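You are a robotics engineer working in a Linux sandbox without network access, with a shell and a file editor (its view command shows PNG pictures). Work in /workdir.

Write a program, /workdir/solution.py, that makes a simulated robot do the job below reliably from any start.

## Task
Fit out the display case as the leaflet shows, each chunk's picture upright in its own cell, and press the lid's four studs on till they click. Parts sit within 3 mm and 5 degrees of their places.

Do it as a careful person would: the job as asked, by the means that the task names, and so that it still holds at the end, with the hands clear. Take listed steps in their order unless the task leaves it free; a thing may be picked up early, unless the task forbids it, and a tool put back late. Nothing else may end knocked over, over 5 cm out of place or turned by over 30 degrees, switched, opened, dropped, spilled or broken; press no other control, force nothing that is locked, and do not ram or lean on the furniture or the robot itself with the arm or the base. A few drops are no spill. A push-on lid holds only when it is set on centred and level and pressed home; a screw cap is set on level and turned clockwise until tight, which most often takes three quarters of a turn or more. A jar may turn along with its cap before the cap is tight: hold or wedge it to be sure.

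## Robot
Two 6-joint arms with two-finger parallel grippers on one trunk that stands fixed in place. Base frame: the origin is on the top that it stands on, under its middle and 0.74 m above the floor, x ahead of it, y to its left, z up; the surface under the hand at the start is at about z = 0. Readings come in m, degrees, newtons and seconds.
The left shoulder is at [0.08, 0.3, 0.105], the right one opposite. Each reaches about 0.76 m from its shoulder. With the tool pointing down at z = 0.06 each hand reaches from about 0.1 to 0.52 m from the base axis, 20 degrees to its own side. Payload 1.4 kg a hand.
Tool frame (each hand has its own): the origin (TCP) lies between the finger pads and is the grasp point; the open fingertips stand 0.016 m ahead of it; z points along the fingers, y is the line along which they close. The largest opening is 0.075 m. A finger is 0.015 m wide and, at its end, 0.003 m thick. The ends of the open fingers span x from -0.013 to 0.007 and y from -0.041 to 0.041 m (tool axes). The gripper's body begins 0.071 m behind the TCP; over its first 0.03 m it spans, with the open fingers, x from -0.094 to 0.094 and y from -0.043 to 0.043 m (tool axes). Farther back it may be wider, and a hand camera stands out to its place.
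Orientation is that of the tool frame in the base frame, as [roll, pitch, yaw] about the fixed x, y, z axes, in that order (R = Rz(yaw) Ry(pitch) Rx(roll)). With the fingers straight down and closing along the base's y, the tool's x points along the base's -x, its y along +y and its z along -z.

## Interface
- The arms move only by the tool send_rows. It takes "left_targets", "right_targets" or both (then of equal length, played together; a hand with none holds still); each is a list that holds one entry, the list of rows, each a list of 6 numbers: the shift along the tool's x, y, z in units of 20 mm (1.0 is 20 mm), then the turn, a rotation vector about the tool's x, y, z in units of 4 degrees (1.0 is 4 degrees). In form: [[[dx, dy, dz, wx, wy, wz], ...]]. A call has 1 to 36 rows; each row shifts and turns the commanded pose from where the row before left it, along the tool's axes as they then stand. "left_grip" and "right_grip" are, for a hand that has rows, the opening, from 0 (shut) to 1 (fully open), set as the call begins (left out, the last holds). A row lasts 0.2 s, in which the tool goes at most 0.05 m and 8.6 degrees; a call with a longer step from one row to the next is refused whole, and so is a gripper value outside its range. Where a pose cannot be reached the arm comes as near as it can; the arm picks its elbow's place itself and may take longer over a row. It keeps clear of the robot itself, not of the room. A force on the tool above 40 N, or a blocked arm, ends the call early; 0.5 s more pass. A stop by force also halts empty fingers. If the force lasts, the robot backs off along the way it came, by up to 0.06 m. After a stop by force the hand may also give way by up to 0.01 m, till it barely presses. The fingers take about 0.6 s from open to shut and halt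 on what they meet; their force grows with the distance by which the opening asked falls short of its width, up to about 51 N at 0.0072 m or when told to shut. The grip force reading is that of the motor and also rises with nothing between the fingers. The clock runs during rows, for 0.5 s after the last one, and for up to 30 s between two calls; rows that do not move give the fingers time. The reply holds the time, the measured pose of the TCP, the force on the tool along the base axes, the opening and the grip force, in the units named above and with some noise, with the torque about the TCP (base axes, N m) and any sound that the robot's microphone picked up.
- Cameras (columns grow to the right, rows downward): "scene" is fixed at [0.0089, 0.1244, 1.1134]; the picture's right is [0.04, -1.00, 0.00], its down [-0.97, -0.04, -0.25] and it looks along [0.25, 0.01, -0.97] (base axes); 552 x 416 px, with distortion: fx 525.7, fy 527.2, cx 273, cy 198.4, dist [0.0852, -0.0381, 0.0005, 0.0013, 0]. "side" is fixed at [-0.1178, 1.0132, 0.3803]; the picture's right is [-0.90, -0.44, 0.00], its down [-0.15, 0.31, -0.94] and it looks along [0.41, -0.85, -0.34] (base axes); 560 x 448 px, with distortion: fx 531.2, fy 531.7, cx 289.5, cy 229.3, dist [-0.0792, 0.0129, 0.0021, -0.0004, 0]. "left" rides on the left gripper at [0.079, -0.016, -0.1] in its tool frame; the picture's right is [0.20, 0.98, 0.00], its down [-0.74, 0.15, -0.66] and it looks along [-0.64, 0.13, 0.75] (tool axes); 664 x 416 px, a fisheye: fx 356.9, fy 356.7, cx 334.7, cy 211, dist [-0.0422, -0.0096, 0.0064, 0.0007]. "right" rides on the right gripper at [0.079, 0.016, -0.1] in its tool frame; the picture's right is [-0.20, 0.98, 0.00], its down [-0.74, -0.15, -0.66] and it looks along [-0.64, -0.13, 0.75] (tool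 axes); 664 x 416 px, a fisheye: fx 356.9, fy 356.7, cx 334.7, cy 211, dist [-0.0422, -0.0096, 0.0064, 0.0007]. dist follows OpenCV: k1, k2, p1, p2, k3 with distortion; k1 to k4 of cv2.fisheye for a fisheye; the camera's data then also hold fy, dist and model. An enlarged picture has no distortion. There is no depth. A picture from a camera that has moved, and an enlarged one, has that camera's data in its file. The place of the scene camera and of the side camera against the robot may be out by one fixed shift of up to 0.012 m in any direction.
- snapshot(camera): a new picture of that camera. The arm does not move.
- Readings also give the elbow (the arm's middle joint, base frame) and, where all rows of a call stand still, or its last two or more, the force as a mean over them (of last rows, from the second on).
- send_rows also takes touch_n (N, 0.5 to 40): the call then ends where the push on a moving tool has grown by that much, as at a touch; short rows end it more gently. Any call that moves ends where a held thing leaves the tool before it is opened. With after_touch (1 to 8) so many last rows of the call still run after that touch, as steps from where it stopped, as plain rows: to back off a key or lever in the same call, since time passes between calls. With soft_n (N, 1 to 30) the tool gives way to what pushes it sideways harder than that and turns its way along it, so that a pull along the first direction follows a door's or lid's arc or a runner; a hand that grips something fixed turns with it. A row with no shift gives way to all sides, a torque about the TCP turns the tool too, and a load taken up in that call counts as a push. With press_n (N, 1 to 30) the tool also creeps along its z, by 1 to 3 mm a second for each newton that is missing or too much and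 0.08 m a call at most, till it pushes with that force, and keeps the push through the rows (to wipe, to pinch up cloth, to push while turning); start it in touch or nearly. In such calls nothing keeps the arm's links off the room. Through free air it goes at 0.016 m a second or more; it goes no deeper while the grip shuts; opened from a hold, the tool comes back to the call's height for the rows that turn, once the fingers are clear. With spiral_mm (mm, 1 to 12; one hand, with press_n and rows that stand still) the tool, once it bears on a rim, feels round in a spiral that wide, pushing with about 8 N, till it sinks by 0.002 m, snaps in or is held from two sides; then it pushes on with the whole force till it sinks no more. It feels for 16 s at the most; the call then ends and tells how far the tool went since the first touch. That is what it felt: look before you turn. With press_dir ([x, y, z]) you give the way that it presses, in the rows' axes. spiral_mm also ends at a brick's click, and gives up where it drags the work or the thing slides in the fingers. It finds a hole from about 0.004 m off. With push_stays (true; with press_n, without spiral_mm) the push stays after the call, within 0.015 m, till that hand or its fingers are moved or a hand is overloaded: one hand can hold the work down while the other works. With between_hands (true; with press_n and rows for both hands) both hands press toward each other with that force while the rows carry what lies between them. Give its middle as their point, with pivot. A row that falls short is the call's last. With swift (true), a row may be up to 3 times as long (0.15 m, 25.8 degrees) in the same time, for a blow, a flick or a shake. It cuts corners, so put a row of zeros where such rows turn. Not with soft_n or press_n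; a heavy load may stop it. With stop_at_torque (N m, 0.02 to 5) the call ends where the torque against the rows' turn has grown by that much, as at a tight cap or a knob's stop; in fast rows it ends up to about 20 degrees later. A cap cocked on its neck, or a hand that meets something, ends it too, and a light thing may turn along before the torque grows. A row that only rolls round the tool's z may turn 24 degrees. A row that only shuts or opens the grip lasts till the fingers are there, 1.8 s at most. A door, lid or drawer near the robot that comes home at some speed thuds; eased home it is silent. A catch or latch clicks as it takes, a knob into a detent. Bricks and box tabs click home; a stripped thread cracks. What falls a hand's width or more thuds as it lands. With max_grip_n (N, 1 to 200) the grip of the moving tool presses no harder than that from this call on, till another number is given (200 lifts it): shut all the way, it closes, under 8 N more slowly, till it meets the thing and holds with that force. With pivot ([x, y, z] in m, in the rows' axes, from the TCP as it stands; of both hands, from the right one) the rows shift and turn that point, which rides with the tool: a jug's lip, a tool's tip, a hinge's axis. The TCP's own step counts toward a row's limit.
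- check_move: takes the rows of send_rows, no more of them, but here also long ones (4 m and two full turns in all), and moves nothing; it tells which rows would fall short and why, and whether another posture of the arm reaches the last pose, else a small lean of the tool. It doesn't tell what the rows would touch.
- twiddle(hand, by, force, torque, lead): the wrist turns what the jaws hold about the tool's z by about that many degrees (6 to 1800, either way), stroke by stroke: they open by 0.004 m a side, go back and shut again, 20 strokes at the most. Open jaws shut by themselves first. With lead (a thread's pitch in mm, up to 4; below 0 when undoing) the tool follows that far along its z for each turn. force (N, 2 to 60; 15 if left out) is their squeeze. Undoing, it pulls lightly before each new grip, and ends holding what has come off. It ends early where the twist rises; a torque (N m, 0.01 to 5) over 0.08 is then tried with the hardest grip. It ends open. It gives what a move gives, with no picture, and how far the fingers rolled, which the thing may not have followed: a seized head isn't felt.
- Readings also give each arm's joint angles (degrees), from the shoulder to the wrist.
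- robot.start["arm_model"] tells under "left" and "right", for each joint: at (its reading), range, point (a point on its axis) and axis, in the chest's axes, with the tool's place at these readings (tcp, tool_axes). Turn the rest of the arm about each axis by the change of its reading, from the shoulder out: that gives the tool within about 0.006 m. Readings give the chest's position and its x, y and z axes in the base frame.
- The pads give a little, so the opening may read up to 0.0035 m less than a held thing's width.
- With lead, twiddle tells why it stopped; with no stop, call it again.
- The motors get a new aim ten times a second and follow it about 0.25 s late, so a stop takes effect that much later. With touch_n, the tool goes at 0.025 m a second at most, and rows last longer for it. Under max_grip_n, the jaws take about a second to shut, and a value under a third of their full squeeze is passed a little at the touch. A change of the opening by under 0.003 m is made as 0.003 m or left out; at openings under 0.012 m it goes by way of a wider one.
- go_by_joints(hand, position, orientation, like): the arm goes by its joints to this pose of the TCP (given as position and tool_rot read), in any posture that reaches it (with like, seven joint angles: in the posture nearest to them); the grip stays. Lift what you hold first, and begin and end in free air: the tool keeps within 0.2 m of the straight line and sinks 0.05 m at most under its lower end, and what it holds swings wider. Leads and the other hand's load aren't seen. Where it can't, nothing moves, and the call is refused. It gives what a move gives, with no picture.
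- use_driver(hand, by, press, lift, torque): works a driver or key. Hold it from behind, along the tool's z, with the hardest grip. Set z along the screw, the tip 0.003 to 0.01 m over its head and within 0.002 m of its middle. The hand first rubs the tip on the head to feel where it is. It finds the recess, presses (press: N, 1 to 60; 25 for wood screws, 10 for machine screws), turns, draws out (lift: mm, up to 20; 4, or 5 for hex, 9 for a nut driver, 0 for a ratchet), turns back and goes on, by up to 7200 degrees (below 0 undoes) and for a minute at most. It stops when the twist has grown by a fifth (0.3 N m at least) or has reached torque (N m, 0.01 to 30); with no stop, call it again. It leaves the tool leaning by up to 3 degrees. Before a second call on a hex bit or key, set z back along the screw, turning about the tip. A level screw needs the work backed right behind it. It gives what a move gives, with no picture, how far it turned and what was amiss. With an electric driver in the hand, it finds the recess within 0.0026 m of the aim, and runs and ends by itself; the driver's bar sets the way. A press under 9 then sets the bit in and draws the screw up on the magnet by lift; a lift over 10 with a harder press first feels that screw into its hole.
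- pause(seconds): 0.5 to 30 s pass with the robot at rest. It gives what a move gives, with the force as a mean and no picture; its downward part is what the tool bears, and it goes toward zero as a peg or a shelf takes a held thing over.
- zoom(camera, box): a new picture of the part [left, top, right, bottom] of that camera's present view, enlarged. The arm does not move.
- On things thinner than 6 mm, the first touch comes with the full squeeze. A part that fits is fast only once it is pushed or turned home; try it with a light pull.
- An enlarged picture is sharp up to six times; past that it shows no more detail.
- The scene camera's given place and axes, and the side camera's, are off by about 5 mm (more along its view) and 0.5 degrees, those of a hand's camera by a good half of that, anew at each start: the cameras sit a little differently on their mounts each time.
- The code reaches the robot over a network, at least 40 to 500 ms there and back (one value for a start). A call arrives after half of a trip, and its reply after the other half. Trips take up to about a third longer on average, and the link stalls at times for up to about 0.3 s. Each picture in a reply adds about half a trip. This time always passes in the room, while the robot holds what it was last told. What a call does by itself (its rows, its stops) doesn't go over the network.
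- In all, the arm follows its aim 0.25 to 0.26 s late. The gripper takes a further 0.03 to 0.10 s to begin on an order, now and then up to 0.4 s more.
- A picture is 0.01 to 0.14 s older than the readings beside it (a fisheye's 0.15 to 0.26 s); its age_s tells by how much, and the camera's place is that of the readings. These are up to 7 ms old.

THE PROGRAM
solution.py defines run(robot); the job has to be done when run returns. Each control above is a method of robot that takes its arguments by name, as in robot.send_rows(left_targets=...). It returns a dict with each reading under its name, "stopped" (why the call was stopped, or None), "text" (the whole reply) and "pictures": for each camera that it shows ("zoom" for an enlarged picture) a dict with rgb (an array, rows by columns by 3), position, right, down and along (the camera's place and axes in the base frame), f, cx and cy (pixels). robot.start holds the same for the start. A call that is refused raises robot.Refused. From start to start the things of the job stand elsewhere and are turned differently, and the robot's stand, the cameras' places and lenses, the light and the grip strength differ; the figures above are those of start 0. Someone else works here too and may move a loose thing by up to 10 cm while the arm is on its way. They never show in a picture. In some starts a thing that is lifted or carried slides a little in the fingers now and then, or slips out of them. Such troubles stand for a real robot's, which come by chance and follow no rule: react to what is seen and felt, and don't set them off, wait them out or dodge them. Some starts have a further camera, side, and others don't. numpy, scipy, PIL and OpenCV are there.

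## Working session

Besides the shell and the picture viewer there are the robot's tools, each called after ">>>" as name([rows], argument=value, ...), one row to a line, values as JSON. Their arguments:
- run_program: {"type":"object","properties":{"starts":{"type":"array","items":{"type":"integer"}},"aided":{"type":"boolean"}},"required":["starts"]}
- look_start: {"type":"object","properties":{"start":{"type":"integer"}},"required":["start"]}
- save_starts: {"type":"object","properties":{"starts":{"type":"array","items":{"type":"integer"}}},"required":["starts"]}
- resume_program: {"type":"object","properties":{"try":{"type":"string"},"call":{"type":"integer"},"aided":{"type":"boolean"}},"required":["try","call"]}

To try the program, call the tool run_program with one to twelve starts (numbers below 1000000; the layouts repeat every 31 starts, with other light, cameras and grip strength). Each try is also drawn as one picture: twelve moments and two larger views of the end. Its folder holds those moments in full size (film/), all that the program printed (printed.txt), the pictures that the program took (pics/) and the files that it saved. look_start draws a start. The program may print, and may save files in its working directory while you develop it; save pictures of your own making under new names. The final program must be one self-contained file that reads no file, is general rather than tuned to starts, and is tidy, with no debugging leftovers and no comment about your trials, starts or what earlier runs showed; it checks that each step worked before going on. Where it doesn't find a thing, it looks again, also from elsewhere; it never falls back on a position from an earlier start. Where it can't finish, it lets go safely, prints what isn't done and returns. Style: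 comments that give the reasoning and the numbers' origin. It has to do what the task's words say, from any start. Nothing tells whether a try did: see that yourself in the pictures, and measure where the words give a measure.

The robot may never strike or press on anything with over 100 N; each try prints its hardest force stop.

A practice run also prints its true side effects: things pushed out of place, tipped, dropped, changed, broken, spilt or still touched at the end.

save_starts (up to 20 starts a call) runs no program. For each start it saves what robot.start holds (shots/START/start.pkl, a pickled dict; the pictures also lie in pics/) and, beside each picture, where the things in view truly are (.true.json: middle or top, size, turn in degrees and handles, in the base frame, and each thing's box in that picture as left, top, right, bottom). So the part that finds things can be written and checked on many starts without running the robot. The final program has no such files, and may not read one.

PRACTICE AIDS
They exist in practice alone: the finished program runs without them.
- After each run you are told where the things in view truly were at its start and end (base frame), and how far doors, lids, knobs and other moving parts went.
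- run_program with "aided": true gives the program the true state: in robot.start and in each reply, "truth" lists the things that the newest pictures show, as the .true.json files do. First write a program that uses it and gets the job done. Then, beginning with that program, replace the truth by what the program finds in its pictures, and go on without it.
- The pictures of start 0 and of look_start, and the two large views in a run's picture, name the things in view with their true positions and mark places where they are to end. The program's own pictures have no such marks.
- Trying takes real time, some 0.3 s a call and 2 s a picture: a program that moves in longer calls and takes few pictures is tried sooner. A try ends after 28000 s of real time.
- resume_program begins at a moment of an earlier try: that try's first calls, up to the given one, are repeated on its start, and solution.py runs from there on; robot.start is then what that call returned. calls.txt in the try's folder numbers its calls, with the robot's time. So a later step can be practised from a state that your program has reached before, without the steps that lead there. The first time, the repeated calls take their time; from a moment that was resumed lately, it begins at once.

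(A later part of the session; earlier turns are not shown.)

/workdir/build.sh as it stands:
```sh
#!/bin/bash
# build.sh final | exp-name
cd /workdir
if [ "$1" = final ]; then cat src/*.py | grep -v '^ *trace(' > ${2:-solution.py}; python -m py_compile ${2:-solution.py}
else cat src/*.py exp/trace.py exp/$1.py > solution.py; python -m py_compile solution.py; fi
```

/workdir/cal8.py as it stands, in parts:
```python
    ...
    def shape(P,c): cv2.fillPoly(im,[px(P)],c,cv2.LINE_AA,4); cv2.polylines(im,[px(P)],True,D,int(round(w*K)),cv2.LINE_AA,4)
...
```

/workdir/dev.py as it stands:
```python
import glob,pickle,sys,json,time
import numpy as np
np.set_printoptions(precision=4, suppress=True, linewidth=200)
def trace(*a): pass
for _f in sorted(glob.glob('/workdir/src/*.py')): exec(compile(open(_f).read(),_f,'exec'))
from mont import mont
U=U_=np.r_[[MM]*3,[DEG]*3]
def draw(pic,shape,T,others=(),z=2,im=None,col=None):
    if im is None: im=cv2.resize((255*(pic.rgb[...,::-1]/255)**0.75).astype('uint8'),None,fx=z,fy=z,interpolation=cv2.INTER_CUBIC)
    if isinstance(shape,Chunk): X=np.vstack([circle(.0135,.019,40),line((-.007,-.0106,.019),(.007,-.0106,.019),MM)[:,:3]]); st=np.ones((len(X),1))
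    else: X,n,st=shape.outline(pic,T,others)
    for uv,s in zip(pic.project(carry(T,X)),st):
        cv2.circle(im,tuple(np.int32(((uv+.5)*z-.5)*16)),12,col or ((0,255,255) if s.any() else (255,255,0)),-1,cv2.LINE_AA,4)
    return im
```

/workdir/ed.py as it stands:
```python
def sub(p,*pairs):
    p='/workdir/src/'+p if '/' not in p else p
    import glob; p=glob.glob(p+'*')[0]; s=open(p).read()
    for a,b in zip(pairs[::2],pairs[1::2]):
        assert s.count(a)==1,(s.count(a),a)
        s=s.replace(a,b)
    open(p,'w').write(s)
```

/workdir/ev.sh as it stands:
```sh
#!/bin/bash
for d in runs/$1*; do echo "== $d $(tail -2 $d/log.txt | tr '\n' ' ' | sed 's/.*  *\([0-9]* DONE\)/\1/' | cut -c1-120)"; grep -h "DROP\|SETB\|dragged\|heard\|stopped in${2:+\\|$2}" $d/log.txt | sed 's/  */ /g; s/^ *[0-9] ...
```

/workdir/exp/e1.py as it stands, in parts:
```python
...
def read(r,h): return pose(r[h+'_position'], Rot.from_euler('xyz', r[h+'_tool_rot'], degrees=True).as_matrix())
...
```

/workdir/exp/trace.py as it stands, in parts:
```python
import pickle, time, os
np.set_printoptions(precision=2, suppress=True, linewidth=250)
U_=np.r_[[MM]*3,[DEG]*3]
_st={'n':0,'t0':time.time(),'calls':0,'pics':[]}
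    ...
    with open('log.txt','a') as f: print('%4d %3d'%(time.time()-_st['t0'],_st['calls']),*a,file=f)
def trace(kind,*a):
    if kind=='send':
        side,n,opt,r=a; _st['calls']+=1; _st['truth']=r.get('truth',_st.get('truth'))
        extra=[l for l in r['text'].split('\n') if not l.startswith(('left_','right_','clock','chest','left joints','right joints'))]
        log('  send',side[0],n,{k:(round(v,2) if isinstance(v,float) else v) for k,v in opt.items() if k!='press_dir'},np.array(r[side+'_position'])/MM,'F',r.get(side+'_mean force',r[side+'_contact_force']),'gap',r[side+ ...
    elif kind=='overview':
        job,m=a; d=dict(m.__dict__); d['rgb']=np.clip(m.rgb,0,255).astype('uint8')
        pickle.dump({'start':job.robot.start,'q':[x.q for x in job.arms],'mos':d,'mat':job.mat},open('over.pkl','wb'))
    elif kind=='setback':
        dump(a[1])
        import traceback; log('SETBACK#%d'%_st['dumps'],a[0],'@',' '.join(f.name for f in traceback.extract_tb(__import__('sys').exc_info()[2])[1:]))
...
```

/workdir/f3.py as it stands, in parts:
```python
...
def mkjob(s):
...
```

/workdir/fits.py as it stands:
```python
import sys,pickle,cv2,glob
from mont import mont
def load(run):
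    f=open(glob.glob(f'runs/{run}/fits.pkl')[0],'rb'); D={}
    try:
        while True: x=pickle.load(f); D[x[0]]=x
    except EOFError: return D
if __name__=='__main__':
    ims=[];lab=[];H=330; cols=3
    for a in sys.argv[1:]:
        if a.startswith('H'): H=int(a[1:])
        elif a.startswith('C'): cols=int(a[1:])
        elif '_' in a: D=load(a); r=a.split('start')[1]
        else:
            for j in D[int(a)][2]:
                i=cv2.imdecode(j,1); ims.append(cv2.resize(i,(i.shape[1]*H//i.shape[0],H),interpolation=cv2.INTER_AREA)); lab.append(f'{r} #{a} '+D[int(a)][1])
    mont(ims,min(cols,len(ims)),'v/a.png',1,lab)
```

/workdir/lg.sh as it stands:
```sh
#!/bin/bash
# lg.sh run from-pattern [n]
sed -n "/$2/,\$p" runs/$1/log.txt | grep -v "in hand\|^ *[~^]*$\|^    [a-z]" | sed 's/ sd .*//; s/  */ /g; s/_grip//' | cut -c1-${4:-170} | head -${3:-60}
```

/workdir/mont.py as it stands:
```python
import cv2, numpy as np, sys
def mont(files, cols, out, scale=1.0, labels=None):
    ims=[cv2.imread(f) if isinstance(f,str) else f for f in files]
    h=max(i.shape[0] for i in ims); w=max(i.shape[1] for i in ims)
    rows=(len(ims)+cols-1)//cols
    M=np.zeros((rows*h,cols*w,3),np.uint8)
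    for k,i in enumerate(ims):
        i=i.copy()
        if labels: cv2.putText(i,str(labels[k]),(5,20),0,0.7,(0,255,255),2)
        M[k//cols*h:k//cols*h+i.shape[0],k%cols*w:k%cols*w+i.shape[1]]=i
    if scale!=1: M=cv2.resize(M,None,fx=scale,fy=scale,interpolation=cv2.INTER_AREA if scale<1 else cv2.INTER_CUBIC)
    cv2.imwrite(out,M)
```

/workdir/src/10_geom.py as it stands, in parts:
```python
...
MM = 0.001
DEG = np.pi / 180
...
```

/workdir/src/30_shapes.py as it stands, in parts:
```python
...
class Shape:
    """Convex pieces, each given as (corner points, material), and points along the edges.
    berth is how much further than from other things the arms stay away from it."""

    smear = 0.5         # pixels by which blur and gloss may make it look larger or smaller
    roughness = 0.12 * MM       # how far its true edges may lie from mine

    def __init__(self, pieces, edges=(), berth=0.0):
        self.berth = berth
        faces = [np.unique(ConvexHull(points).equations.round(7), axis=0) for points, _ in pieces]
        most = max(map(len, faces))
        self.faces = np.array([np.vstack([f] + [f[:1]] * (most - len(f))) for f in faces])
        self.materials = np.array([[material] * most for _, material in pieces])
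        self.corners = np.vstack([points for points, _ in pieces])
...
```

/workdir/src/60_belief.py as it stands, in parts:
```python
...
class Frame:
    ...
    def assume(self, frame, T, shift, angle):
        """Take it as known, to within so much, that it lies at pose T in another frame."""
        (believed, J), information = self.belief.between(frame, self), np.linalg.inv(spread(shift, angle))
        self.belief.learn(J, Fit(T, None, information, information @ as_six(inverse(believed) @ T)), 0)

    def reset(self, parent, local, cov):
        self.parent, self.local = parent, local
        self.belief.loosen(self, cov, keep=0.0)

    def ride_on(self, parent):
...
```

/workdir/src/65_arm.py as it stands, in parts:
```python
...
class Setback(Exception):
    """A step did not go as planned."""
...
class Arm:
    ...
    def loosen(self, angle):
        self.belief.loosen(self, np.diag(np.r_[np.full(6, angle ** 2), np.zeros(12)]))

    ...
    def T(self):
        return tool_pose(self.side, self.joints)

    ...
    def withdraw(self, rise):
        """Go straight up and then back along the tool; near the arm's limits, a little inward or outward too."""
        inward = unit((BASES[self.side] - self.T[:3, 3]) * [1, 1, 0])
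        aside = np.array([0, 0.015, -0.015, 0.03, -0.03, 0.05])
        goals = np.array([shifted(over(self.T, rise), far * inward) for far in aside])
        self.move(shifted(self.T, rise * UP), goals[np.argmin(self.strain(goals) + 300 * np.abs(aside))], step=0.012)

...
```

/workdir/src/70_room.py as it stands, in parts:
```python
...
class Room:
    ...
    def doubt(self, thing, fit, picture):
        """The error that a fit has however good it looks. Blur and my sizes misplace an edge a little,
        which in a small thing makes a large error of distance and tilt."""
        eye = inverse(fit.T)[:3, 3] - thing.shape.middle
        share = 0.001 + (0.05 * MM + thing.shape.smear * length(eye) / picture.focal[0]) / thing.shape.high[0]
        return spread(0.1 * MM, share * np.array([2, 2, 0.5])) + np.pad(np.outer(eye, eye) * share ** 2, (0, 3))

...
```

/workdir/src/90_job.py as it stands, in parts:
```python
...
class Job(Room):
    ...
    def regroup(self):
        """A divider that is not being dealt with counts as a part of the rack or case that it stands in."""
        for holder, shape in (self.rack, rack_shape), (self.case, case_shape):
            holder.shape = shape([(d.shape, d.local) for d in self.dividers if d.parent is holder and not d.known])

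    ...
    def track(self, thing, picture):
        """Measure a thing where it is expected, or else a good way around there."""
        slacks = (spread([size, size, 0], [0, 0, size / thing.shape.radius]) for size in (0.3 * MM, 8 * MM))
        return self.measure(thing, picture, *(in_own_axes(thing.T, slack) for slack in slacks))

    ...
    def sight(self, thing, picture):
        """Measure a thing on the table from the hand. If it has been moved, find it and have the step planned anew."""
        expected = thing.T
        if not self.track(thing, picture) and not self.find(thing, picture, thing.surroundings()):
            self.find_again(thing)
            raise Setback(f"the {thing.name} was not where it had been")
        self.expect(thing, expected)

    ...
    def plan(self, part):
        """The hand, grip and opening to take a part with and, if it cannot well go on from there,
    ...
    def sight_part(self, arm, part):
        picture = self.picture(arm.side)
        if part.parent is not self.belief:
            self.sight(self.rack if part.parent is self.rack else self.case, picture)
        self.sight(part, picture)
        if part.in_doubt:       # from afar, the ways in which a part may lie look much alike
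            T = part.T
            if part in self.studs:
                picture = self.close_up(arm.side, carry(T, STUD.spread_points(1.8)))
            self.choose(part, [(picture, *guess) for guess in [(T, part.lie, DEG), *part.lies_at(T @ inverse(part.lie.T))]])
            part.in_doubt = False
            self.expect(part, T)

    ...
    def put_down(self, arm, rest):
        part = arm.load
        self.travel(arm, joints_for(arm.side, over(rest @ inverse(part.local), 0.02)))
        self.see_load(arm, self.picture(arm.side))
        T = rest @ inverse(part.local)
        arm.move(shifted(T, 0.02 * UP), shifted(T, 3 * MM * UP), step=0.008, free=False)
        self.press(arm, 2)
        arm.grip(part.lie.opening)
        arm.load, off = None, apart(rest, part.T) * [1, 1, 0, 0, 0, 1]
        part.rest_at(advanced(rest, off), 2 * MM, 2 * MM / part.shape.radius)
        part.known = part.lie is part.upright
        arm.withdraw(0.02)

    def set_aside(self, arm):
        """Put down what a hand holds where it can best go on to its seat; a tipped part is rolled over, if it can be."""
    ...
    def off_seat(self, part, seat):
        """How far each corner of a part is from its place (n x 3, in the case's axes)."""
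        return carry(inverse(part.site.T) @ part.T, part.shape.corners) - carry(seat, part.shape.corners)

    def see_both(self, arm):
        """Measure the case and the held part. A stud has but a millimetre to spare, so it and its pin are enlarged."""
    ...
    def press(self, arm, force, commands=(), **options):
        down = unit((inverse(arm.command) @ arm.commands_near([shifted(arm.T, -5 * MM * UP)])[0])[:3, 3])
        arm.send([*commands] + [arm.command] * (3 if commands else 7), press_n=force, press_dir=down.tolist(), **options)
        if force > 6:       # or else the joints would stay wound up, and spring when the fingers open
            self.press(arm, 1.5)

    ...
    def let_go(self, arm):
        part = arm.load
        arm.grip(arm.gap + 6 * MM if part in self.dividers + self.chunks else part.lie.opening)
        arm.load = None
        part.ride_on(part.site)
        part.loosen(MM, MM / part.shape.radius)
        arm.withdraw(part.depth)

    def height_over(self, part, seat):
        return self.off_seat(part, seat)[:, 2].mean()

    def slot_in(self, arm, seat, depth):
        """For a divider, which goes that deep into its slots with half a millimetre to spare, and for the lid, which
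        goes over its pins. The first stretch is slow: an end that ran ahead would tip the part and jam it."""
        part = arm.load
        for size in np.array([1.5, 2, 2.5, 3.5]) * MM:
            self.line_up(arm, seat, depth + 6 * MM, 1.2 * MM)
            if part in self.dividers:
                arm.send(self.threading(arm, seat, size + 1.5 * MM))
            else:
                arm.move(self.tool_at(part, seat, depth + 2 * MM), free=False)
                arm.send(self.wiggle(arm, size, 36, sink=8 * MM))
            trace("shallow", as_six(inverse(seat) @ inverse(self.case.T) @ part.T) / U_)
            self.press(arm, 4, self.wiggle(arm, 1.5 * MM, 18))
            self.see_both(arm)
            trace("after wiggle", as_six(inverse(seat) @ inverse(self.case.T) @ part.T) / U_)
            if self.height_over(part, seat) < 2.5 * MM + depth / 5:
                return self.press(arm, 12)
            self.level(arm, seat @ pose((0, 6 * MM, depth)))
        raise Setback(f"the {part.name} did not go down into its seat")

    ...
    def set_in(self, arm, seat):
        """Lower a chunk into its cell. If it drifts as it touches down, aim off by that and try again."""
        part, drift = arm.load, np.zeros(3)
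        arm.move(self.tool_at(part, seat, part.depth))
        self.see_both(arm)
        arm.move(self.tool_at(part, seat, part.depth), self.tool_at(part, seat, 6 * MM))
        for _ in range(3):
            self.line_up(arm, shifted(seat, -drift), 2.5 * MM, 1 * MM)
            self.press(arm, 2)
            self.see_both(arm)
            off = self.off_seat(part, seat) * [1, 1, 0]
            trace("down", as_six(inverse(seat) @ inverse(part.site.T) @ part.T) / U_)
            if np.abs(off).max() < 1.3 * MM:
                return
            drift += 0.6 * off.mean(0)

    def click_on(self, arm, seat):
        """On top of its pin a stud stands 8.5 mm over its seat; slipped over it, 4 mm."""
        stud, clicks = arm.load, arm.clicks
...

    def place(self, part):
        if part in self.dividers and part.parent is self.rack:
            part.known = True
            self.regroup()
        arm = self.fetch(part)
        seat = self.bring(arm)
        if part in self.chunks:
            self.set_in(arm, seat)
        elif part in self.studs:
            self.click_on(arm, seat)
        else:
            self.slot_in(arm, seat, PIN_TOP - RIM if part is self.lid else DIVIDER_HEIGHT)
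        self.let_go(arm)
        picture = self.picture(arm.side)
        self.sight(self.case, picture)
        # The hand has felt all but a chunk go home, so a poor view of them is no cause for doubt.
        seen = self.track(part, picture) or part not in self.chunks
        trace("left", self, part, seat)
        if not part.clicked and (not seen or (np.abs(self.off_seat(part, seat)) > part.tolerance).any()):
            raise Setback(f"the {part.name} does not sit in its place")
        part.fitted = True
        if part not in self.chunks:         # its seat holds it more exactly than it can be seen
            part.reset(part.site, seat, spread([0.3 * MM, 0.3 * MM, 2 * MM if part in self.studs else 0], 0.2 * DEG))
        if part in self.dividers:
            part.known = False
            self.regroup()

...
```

```bash
cd /workdir && python -c "
import numpy as np
L=[l.split() for l in open('/tmp/c.txt')]; L=[l for l in L if len(l)==13]
A=np.array([l[1:] for l in L],float); np.set_printoptions(precision=1,suppress=True,linewidth=200)
for c in 'red yellow blue pink green black orange purple'.split():
    a=A[[l[0]==c for l in L]]; print(c,a[:,2],'%.2f'%np.median(a[:,2]), (a[:,7:9]-a[:,:2]).mean(0))
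"; sed -n 150,251p src/40_models.py; python fits.py 027_start17 310 311 314 H400 C3
```

```text
red [-0.7  0.3  0.3 -0.9  0.  -1.1 -0.1 -0.3 -0.5 -1.  -0.7 -0.8] -0.60 [0.  0.4]
yellow [ 0.3  0.4  0.9  0.5  0.1  0.4  0.3  1.  -0.7  0.5 -0.6 -0.4  0.7] 0.40 [0.2 0.6]
blue [-0.9 -1.5 -0.4 -0.9 -0.6 -0.3 -1.4 -0.7 -0.5 -0.6 -0.9  0.1] -0.65 [-0.1  0.3]
pink [ 0.2  0.2  1.1  0.1 -0.3  1.2  1.   0.3  0.8  0.6  0.8  0.4] 0.50 [-0.   0.1]
green [-0.1  0.1  0.9  0.4  0.2  0.1 -0.4 -0.8  0.8 -0.5 -0.4  0.3] 0.10 [0.2 0.3]
black [ 1.6  0.5  0.6  1.   1.1  0.2  1.1  0.6 -1.2  0.4  2.1  0.2] 0.60 [-0.1  0.8]
orange [ 0.3  0.7 -0.5  0.4  1.2  1.4  0.6  0.2 -0.7  0.4 -0.9  0.2] 0.35 [-0.1  0.4]
purple [-3.6 -3.2 -3.5 -0.8 -2.6 -1.2  0.2 -0.4 -1.  -1.5 -0.7 -2.3 -1.3 -0.2  0.7 -1.6] -1.25 [-0.1  0.6]
class Chunk(Shape):
    """A lump of stone. Its outline is irregular, so it is known by the picture on its flat top."""

    HALF, FINE = 15, 10         # the drawing reaches 15 mm each way, with 10 pixels to the millimetre
    smear = 0.1

    def __init__(self, colour):
        super().__init__([(np.vstack([circle(MM, z, 12) * [18, 16, 1] for z in (0, CHUNK_HEIGHT)]), HIDING)],
                         berth=3 * MM)
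        self.colour, (paint, symbol) = colour, CHUNKS[colour]
        white, dark, n = (210, 185, 165), (42, 34, 30), 2 * self.HALF * self.FINE
        image = np.full((n, n, 3), paint, np.uint8)

        def draw(points, fill, pen):
            corners = [np.int32((np.array(points) * self.FINE + n / 2 - 0.5) * 16)]
            cv2.fillPoly(image, corners, fill, cv2.LINE_AA, 4)
            if pen:
                cv2.polylines(image, corners, True, dark, pen, cv2.LINE_AA, 4)

        draw(symbol, white, 8)
        if colour in ("yellow", "green"):
            draw(ring(24, 3.2), CHUNKS["orange" if colour == "yellow" else "yellow"][0], 8)
        if colour == "pink":
            for end in ring(8, 8.6)[[0, 3, 4, 5]]:
                draw([end, (0, 1.8)], dark, 11)
        draw(rectangle(7, 0.7, 0)[:, :2] - [0, 10.6], dark if colour in ("yellow", "pink", "orange") else white, 0)
        self.image = image.astype(np.float32)

    def drawing(self, xy, blur):
        """The picture's log colours at points of the top, as a camera sees them that blurs by so much."""
        image = np.log(cv2.GaussianBlur(self.image, (0, 0), blur / MM * self.FINE) + 10)
        at = ((xy[..., :2] / MM + self.HALF) * self.FINE - 0.5).astype(np.float32)
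        return cv2.remap(image, at.reshape(len(at), -1, 2), None, cv2.INTER_LINEAR,
                         borderMode=cv2.BORDER_REPLICATE).reshape(xy.shape[:-1] + (3,))

    def blur_in(self, picture, T):
        return 0.35 * MM + 0.9 * length(T[:3, 3]) / picture.focal[0]

    def search(self, picture, T, reach, turns):
        """The pose in the plane of T, within reach of it and at one of these turns, that matches best."""
        pitch, half = 0.7 * MM, 17
        view = level_grid(half + int(reach / pitch) + 1, pitch, CHUNK_HEIGHT)
        seen = unshaded(np.log(picture.sample(picture.project(carry(T, view))) + 10))
        drawn = self.drawing(level_grid(half, pitch, 0) @ about(2, turns)[:, None], self.blur_in(picture, T))
        scores = np.array([cv2.matchTemplate(seen, unshaded(one), cv2.TM_CCOEFF_NORMED) for one in drawn])
        k, row, column = np.unravel_index(scores.argmax(), scores.shape)
        return T @ standing(*view[row + half, column + half, :2], turns[k]), scores.max()

    def fit(self, picture, guess, cov, others):
        """Gauss-Newton on the colours of the top, allowing for the light's colour and for soft shadows."""
        prior = np.linalg.inv(cov)
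        X = level_grid(26, 0.5 * MM, CHUNK_HEIGHT).reshape(-1, 3)
        X = X[np.hypot(X[:, 0], X[:, 1]) < 13.5 * MM]
        sd = np.sqrt(np.diag(cov))
        steps = min(int(3 * sd[5] / (6 * DEG)) + 1, 30)
        T, _ = self.search(picture, guess, min(3 * length(sd[:3]), 0.05), np.arange(-steps, steps + 1) * 6 * DEG)
        there = carry(T, X)
        shows = picture.inside(picture.project(there))
        shows &= cast(others(T), unit(there))[0] > np.linalg.norm(there, axis=1)
        pixels = len(np.unique(picture.project(there[shows]).round(), axis=0))
        if shows.mean() < 0.45 or pixels < 150:     # with less, too many things look alike
            return Fit(guess, cov)
        X = X[shows]
        drawn = self.drawing(X, self.blur_in(picture, T))
        shade = np.linalg.qr(np.array([X[:, 0] ** i * X[:, 1] ** j for i in range(4) for j in range(4 - i)]).T)[0]
        colours, image = np.linalg.qr(np.c_[shade, drawn])[0], np.log(picture.rgb + 10)
        for _ in range(10):
            seen = picture.sample(picture.project(carry(T, X)), image)
            slope = np.stack([picture.sample(picture.project(carry(T, X + e)), image) -
                              picture.sample(picture.project(carry(T, X - e)), image) for e in 0.2 * MM * np.eye(3)], 2)
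            J = np.concatenate([slope, np.cross(X[:, None], slope)], 2).reshape(len(X), 18) / (0.4 * MM)
            J = (J - colours @ (colours.T @ J)).reshape(-1, 6)
            miss = (seen - colours @ (colours.T @ seen)).ravel()
            # Chips in the paint count little; about 60 neighbouring values share one error.
            Jw = J / (60 * (miss.var() + 0.3 * miss ** 2) + 1e-6)[:, None]
            information = Jw.T @ J
            T = T @ nudge(-np.linalg.solve(information + prior, Jw.T @ miss + prior @ as_six(inverse(guess) @ T)))
        alike = np.dot(*(unit((v - shade @ (shade.T @ v)).ravel()) for v in (seen, drawn)))
        return Fit(T, np.linalg.inv(information + prior), information,
                   (information + prior) @ as_six(inverse(guess) @ T), max(alike, 0) ** 2, len(X))


def unshaded(image):
    return image - cv2.GaussianBlur(image.mean(2), (0, 0), 4, borderType=cv2.BORDER_REPLICATE)[..., None]


def level_grid(half, pitch, z):
    steps = np.arange(-half, half + 1) * pitch
    return np.stack(np.broadcast_arrays(steps[None], steps[:, None], z), -1)


LID = Lid()
LONG_DIVIDER, SHORT_DIVIDER = divider_shape(-137.5, *SLOT_SIDES, 137.5), divider_shape(-63.5, 63.5)
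LONG_FLAT, SHORT_FLAT = flat_divider_shape(28, -137.5, *SLOT_SIDES, 137.5), flat_divider_shape(0, -63.5, -3.4, 3.4, 63.5)
STUD, PIN = Turned([(8, 0), (8, 13), (5, 16)]), Turned([(2.5, 0), (2.5, 10), (1.7, 11.5)])
LUMP = Turned([(16.5, 0), (16.5, 19)], STONE, 1.3 * MM)        # a chunk whose picture does not show
# The leaflet is a tent 0.42 m wide whose 0.3 m face leans back at 59 degrees; origin mid-foot, facing -x.
LEAFLET = Shape([(np.array([[x, y, z] for y in (-0.21, 0.21) for x, z in ((0, 0), (0.155, 0.257), (0.2, 0))]), PAPER)],
                [line((0, -0.21, 0), (0, 0.21, 0))] + [line((0, y, 0), (0.062, y, 0.103)) for y in (-0.21, 0.21)],
                berth=6 * MM)
```

View /workdir/v/a.png

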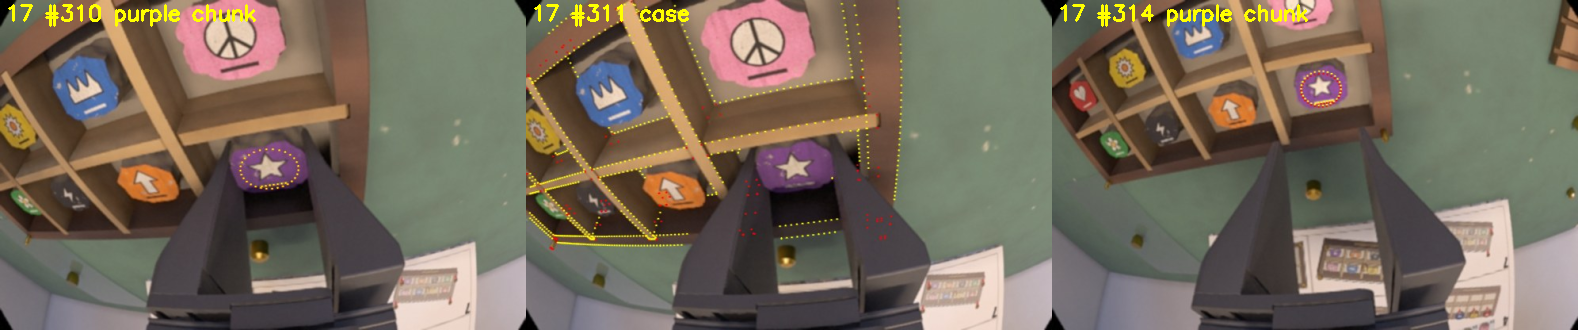

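```bash
cd /workdir && for d in runs/027* runs/022* runs/020*; do sed -n '/plan lid/,/LEFT lid/p' $d/log.txt | grep "after wiggle" | sed 's/.*wiggle//; s/  */ /g' | tr '\n' ' '; done; echo; echo; for d in runs/027*; do sed -n '1,/plan red/p' $d/log.txt | grep "after wiggle" | sed 's/.*wiggle *\[//' | awk '{printf "%s ", $3}'; echo -n "| "; done; echo; ./lg.sh 027_start18 "plan yellow" 24 150 | grep -v fit#
```

```text
 [ 0.28 -0.87 0.88 0.02 0.18 0.15]  [ 0.38 -1.26 1.15 0.06 -0.06 0.01]  [-0.66 -0.75 1.19 -0.09 0.29 -0. ]  [-1.67 1.1 5.31 0.38 2.05 -0.19]  [-1.23 1.6 5.17 0.33 1.91 -0.1 ]  [ 1.1 0.84 4.65 0.37 1.81 -0.03]  [-0.01 -0.2 -0.31 -0.44 0.33 -0.28]  [ 0.19 2.77 9.88 0.84 0.64 -0.31]  [-1.37 1.21 -1.08 0.56 0.88 0.67]  [ 1.02 -0.56 -0.18 -0.4 -0.06 -0.06]  [ 0.41 0.51 0.6 0.04 -0.27 -0.19]  [1.43 0.89 0.6 0.21 0.16 0.01]  [-1.85 -2.97 -1.33 -0.99 0.36 -0.78]  [ 1.08 -0.88 -1.03 -0.14 -0.24 -0.07]  [ 6.66 -3.59 11.5 -0.13 -0.77 -0.12]  [ 1.17 -1.23 0.69 -0.05 -0.33 0.23]  [ 0.14 0.46 -1.25 0.29 0.03 -0.01]  [ 0.77 -0.81 -0.01 0.03 0.05 -0.42]  [-0.21 0.06 1.02 -0.19 -0.1 0.05]  [-1.02 -0.8 0.94 -0.21 0.02 0.04]  [-0.23 1.01 1.11 -0.07 -0.1 -0.03]  [ 0.06 -4.38 9.4 -0.74 -0.31 0.09]  [-0.81 -3.28 8.54 -0.85 0.16 0.1 ]  [-1.42 -5.51 -2.06 -1. 0.13 0.28]  [-0.91 0.34 0.62 -0.09 0.23 0.18]  [-0.76 -0.74 0.97 -0.24 -0.02 0.06]  [ 1.12 -0.59 1.06 0.05 -0.06 0.12]  [ 0.54 -0.89 1.09 0.14 -0.14 0.2 ]  [-0.58 -0.91 -0.81 -0.36 0.07 -0.04]  [-0.6 -1.13 0.45 -0.23 -0.02 0.06]  [-0.62 -0.57 -0. -0.21 0.17 0.07] 

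-0.06 0.24 -0.9 1.37 | -0.07 24.35 0.75 0.92 1.46 | 1.85 2.68 1.58 1.27 | 0.38 1.56 -0.08 0.85 | 14.22 0.81 0.66 13.72 0.79 0.3 | 0.14 0.6 17.33 3.8 1.97 | 16.67 2.15 0.92 0.33 2.75 | 0.47 0.79 5.93 21.19 16.67 -0.61 | 0.72 1.24 1.01 1.04 | 0.71 0.13 0.58 0.8 | 0.23 1.62 0.83 0.93 | 0.8 0.3 19.15 30.99 2.17 1.17 | 
 586 148 plan yellow chunk at [0.09 0.1 0. ] taking 2.36 direct 3.58 right tilt 30 None
 588 149 send l 12 {} [308.6 301.7 175.2] F [-0.25, -0.32, 1.01] gap 0.0391 
 594 150 send r 27 {'right': 0.69} [130.7 81.8 94.8] F [-0.96, -2.16, -0.31] gap 0.052 
 597 152 send r 8 {} [ 91. 111.6 47.9] F [-0.3, -1.27, 0.09] gap 0.052 
 600 154 send r 7 {} [ 80. 118. 28.4] F [0.36, 0.37, 0.41] gap 0.052 
 601 155 send r 4 {} [ 80.3 117.8 28.1] F [0.23, 0.34, 4.97] gap 0.0519 
 601 155 at grasp [ 0.92 -0.43 -0.96 -0.36 -0.41 -0.08]
 603 156 send r 5 {'right': 0.0} [ 80.7 118.8 27.9] F [0.28, -1.13, 2.42] gap 0.033 
 606 157 send r 11 {} [118.9 102.7 95. ] F [-0.44, 0.12, -0.84] gap 0.033 
 608 157 SETBACK#1 no room to fold the left arm @ install place bring may_go make_way park
 610 157 SETBACK#2 no room to fold the left arm @ install place bring may_go make_way park
 625 158 send r 32 {} [219.8 -28.8 98.4] F [0.73, 1.53, 0.0] gap 0.033 
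 631 160 send r 14 {} [251.9 -49.4 27.9] F [-0.09, 0.51, 0.23] gap 0.033 
 633 161 send r 7 {'press_n': 2} [251.8 -48.6 23.6] F [-0.14, 0.04, 2.14] gap 0.033 
 635 162 send r 5 {'right': 0.69} [253.3 -46.8 23.3] F [-0.12, -0.23, 3.26] gap 0.052 
 636 163 send r 11 {} [224.3 -32.5 96.3] F [0.29, -0.25, -0.72] gap 0.052 
 636 163 plan yellow chunk at [ 0.26 -0.07 0. ] taking 0.65 direct 0.92 left tilt 5 None
 640 164 send r 16 {} [ 316. -292.4 188.5] F [0.16, 0.73, 0.43] gap 0.052 
 642 165 send l 15 {'left': 0.69} [252.3 -67.6 105.5] F [-1.24, 2.17, -1.18] gap 0.0521 
 645 167 send l 8 {} [255. -61.7 42.3] F [0.32, -0.69, 0.35] gap 0.0521 
```

```bash
cd /workdir && cat > /tmp/p.py <<'EOF'
from ed import sub
sub('40','    smear = 0.1\n','    smear = 0.5\n')
sub('90','''            if self.height_over(part, seat) < 2.5 * MM + depth / 5:
''','''            if self.height_over(part, seat) < 0.29 * depth:         # with one end stuck on top, it would be half
''',
'''            self.press(arm, 2)
            self.see_both(arm)
            off = self.off_seat(part, seat) * [1, 1, 0]
''','''            self.press(arm, 2)
            if abs(self.height_over(part, seat)) > 6 * MM:
                break
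            part.loosen([0, 0, MM], 0)          # the floor tells its height better than the size of its picture does
            part.assume(self.case, seat, [0.1, 0.1, 0.2 * MM], 1.0)
            self.see_both(arm)
            off = self.off_seat(part, seat) * [1, 1, 0]
''','''            drift += 0.6 * off.mean(0)
''','''            drift += 0.6 * off.mean(0)
        if np.abs(self.off_seat(part, seat)).max() > 3 * MM:
            raise Setback(f"the {part.name} did not come down on its place")
''',
'''        part.ride_on(part.site)
        part.loosen(MM, MM / part.shape.radius)
        arm.withdraw(part.depth)
''','''        part.ride_on(part.site)
        part.loosen(MM, MM / part.shape.radius)
        if part in self.chunks:
            part.assume(self.case, part.seat, [0.1, 0.1, 0.1 * MM], [0.1 * DEG, 0.1 * DEG, 1.0])
        arm.withdraw(part.depth)
''',
'''        picture = self.picture(arm.side)
        self.sight(self.case, picture)
        # The hand has felt all but a chunk go home, so a poor view of them is no cause for doubt.
        seen = self.track(part, picture) or part not in self.chunks
        trace("left", self, part, seat)
        if not part.clicked and (not seen or (np.abs(self.off_seat(part, seat)) > part.tolerance).any()):
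            raise Setback(f"the {part.name} does not sit in its place")
        part.fitted = True
''','''        if part is not self.lid:            # whose clear sheet does not show against the case
            self.check_seated(arm, part, seat)
        part.fitted = True
''','''    def place(self, part):
''','''    def check_seated(self, arm, part, seat):
        picture = self.picture(arm.side)
        self.sight(self.case, picture)
        # The hand has felt all but a chunk go home, so a poor view of them is no cause for doubt.
        seen = self.track(part, picture) or part not in self.chunks
        trace("left", self, part, seat)
        if not part.clicked and (not seen or (np.abs(self.off_seat(part, seat)) > part.tolerance).any()):
            raise Setback(f"the {part.name} does not sit in its place")

    def place(self, part):
''')
EOF
PYTHONPATH=. python /tmp/p.py; ./ev.sh 027_start17 FOUND 12;  ./ev.sh 027_start24 FOUND 8; ./ev.sh 027_start18 FOUND 8; ./ev.sh 027_start25 FOUND 8; cat t1.py; cat f3.py | head -40
```

```text
== runs/027_start17 AttributeError: 'Stud' object has no attribute 'costs'  
55 r stopped in row 28 (right hand): the held thing left the tool
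57 SETBACK#1 the long  has slipped from the hand @ slot_in see_both see_load
62 FOUND long  ['upright'] [ 303.1 -159.6 20.8] z [0.0 0.0 1. ] TRUE [([0.303, -0.154, 0.022], -89.0, 0)]
64 FOUND long  ['upright'] [ 302.9 -160.3 21.1] z [0.0 0.0 1. ] TRUE [([0.303, -0.154, 0.022], -89.0, 0)]
203 SETBACK#2 the blue chunk was not where it had been @ fetch take sight_part sight
328 SETBACK#3 the fingers missed the purple chunk @ fetch take
403 SETBACK#4 the purple chunk does not sit in its place @
478 r stopped in row 4 (right hand): the held thing left the tool
478 SETBACK#7 the right arm was held up @ bring travel follow
483 FOUND lid ['upright'] [ 496.5 -435.6 11.5 ] z [-0. -0. 1.] TRUE []
485 FOUND lid ['upright'] [ 496.8 -435.7 11.4] z [-0. 0. 1.] TRUE []
532 l heard: snap
== runs/027_start24 AttributeError: 'Stud' object has no attribute 'costs'  
116 l stopped in row 10 (left hand): the held thing left the tool
116 SETBACK#1 the left arm was held up @ bring travel follow
125 FOUND short  3 ['upright'] [368.0 198.0 14. ] z [0. 0. 1.] TRUE [([0.38, 0.195, 0.014], -40.0, 0)]
127 FOUND short  3 ['upright'] [367.1 197.5 14.0] z [-0. -0. 1.] TRUE [([0.38, 0.195, 0.014], -40.0, 0)]
188 SETBACK#2 the yellow chunk does not sit in its place @
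411 l head pan, tilt: [-3.8, 56.0] heard: snap
439 r head pan, tilt: [-3.8, 56.0] heard: snap
== runs/027_start18 AttributeError: 'Stud' object has no attribute 'costs'  
157 SETBACK#1 no room to fold the left arm @ bring may_go make_way park
338 r stopped in row 9 (right hand): the held thing left the tool
338 SETBACK#3 the right arm was held up @ bring travel follow
343 FOUND lid ['upright'] [ 419.6 -153.3 11.4] z [-0. -0. 1.] TRUE []
345 FOUND lid ['upright'] [ 419.1 -153.3 11.5] z [-0. 0. 1.] TRUE []
387 l heard: snap
== runs/027_start25 AttributeError: 'Stud' object has no attribute 'costs'  
350 l stopped in row 4 (left hand): the held thing left the tool
350 SETBACK#1 the left arm was held up @ bring travel follow
355 FOUND lid ['upright'] [265.6 -58.8 11.4] z [-0. -0. 1.] TRUE []
358 FOUND lid ['upright'] [265.6 -58.8 11.4] z [-0. 0. 1.] TRUE []
from f3 import *
job,miss=mkjob(int(sys.argv[1])); dev.trace=lambda k,*a: print(k,*a) if k in('plan','meeting') else None
for part in job.parts:
    t0=time.time()
    if part in job.dividers: part.known=True; job.regroup()
    if not part.known: continue
    try: job.plan(part)
    except Setback as e: print(e)
    if time.time()-t0>3: print(time.time()-t0)
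    if part in job.dividers[:2]:
        sp,c=job.free_spots(part); s=sp[c.argmin()]; part.rest_at(s@part.flat.T,MM,DEG,part.flat); part.handled=True
        arm,grip,op,rest=job.plan(part); part.reset(arm,inverse(grip),np.eye(6)*1e-6); arm.load=part; t0=time.time(); job.meeting(arm); print(time.time()-t0); arm.load=None; part.lie=part.upright; part.shape=part.lie.shape
    if part in (job.chunks[0],job.studs[0]):
        for lie in part.on_side,part.on_head:
            part.rest_at(standing(*part.T[:2,3])@lie.T,MM,DEG,lie); part.handled=True; t0=time.time(); print(job.plan(part)[3] is None,time.time()-t0)
        part.lie=part.upright; part.shape=part.lie.shape
    part.reset(part.site,part.seat,np.eye(6)*1e-8)
    if part in job.dividers: part.known=False; job.regroup()
from f1 import *
import dev,os
class R: pass
FL=[]
def tr(kind,*a):
    if kind=='fit': FL.append('%s %.2f'%(a[0].name[:3],a[4].share))
    elif kind=='nameplate': FL.append('NP %.2f'%a[2])
def mkjob(s):
    dev.trace=tr
    f=sorted(glob.glob(f'runs/*_start{s}/over.pkl')); r=R()
    if f:
        d=pickle.load(open(f[-1],'rb')); m=Picture.__new__(Picture); m.__dict__=d['mos']; m.rgb=m.rgb.astype('float32')
    else:
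        d=pickle.load(open(f'runs/010_start{s}/log.pkl','rb')); m=load(s); m.camera='scene'; m.shows_arms=False
    r.start=d['start']; job=Job(r)
    for a,q in zip(job.arms,d['q']): a.q=q
    job.mat=mat_bounds(m); job.m=m
    miss=[t.name for t in job.things if t not in job.dividers and not job.find(t,m)]; job.read_nameplate(m)
    return job,miss
def one(s):
    t0=time.time(); FL.clear(); job,miss=mkjob(s); T=truth(s%31) if s<31 else job.robot.start['truth']
    E=np.array([(t.T[:2,3]-x['centre'][:2])/MM for t in job.chunks+[job.case,job.lid] if t.known for x in T if x['name'].split()[0 if 'chunk' in t.name else -1]==t.name.split()[0]])
    return f'{s} {time.time()-t0:.0f}s miss {miss} err {E.mean(0).round()} +-{np.abs(E-E.mean(0)).max():.0f} '+' '.join(f for f in FL if float(f.split()[1])<2)
if __name__=='__main__':
    from multiprocessing import Pool
    cv2.setNumThreads(1)
    for l in Pool(2).imap(one,map(int,sys.argv[1:])): print(l)
```

```bash
cd /workdir && cat > t3.py <<'EOF'
from f3 import *
def one(s):
    job,miss=mkjob(s); out=[f'== {s} miss {miss}']; L=[]
    dev.trace=lambda k,*a: L.append(' '.join(map(str,a))) if k=='plan' else None
    for part in job.parts:
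        if part in job.dividers: part.known=True; job.regroup()
        if not part.known: continue
        try:
            p=job.plan(part)
            if p is None: out.append(f'  NONE {part.name} {part.T[:2,3]}')
            elif float(L[-1].split('taking ')[1].split()[0])>4 or (p[3] is not None and part in job.dividers+[job.lid]): out.append('  '+L[-1])
        except Setback as e: out.append(f'  SETBACK {e}')
        part.reset(part.site,part.seat,np.eye(6)*1e-8)
        if part in job.dividers: part.known=False; job.regroup()
    return '\n'.join(out)
if __name__=='__main__':
    from multiprocessing import Pool
    cv2.setNumThreads(1); np.set_printoptions(precision=3,suppress=True)
    for l in Pool(2).imap(one,map(int,sys.argv[1:])): print(l,flush=True)
EOF
export OMP_NUM_THREADS=1; cat dev.py; time python t3.py $(seq 0 30)
```

```text
import glob,pickle,sys,json,time
import numpy as np
np.set_printoptions(precision=4, suppress=True, linewidth=200)
def trace(*a): pass
for _f in sorted(glob.glob('/workdir/src/*.py')): exec(compile(open(_f).read(),_f,'exec'))
from mont import mont
U=U_=np.r_[[MM]*3,[DEG]*3]
def draw(pic,shape,T,others=(),z=2,im=None,col=None):
    if im is None: im=cv2.resize((255*(pic.rgb[...,::-1]/255)**0.75).astype('uint8'),None,fx=z,fy=z,interpolation=cv2.INTER_CUBIC)
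    if isinstance(shape,Chunk): X=np.vstack([circle(.0135,.019,40),line((-.007,-.0106,.019),(.007,-.0106,.019),MM)[:,:3]]); st=np.ones((len(X),1))
    else: X,n,st=shape.outline(pic,T,others)
    for uv,s in zip(pic.project(carry(T,X)),st):
        cv2.circle(im,tuple(np.int32(((uv+.5)*z-.5)*16)),12,col or ((0,255,255) if s.any() else (255,255,0)),-1,cv2.LINE_AA,4)
    return im
== 0 miss []
== 1 miss []
== 2 miss ['stud 2', 'stud 3', 'stud 4']
  long divider at [0.336 0.151 0.004] taking 0.00 direct 3.41 left tilt 0 [0.15 0.  ]
  NONE green chunk [ 0.125 -0.336]
== 3 miss []
== 4 miss ['red chunk', 'yellow chunk', 'blue chunk', 'pink chunk', 'green chunk', 'black chunk', 'orange chunk', 'purple chunk', 'lid']
== 5 miss ['red chunk']
== 6 miss []
== 7 miss []
== 8 miss []
  lid at [ 0.497 -0.201 -0.   ] taking 0.14 direct 3.83 right tilt 5 [ 0.255 -0.105]
== 9 miss []
  lid at [ 0.545 -0.139 -0.   ] taking 0.87 direct 4.66 right tilt 20 [ 0.255 -0.105]
== 10 miss []
== 11 miss []
== 12 miss []
  short divider 3 at [0.119 0.403 0.005] taking 1.29 direct inf left tilt 20 [0.185 0.525]
== 13 miss []
  lid at [ 0.468 -0.133 -0.   ] taking 0.06 direct 3.84 right tilt 5 [ 0.255 -0.07 ]
== 14 miss []
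  NONE stud 4 [ 0.246 -0.417]multiprocessing.pool.RemoteTraceback: 
"""
Traceback (most recent call last):
  File "/workdir/t3.py", line 3, in one
    job,miss=mkjob(s); out=[f'== {s} miss {miss}']; L=[]
             ~~~~~^^^
  File "/workdir/f3.py", line 14, in mkjob
    d=pickle.load(open(f'runs/010_start{s}/log.pkl','rb')); m=load(s); m.camera='scene'; m.shows_arms=False
                  ~~~~^^^^^^^^^^^^^^^^^^^^^^^^^^^^^^^^^^^
FileNotFoundError: [Errno 2] No such file or directory: 'runs/010_start15/log.pkl'
"""

The above exception was the direct cause of the following exception:

Traceback (most recent call last):
  File "/workdir/t3.py", line 19, in <module>
    for l in Pool(2).imap(one,map(int,sys.argv[1:])): print(l,flush=True)
             ~~~~~~~~~~~~^^^^^^^^^^^^^^^^^^^^^^^^^^^
FileNotFoundError: [Errno 2] No such file or directory: 'runs/010_start15/log.pkl'

real	3m28.815s
user	6m50.289s
sys	0m2.374s
```

```bash
cd /workdir && python - <<'EOF'
import re
s=open('exp/trace.py').read()
s=s.replace("def trace(kind,*a):\n","def trace(kind,*a):\n    if time.time()-_st['t0']>LIMIT: raise TimeoutError('too long')\n").replace("import pickle, time, os\n","import pickle, time, os\nLIMIT=2700\n")
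open('exp/trace.py','w').write(s)
EOF
./build.sh e5; export OMP_NUM_THREADS=1; (timeout 1500 python t3.py 16 17 18 19 20 21 23 24 25 26 27 28 29 30 > /tmp/t3.txt 2>&1 &)
```

```text
(no output)
```

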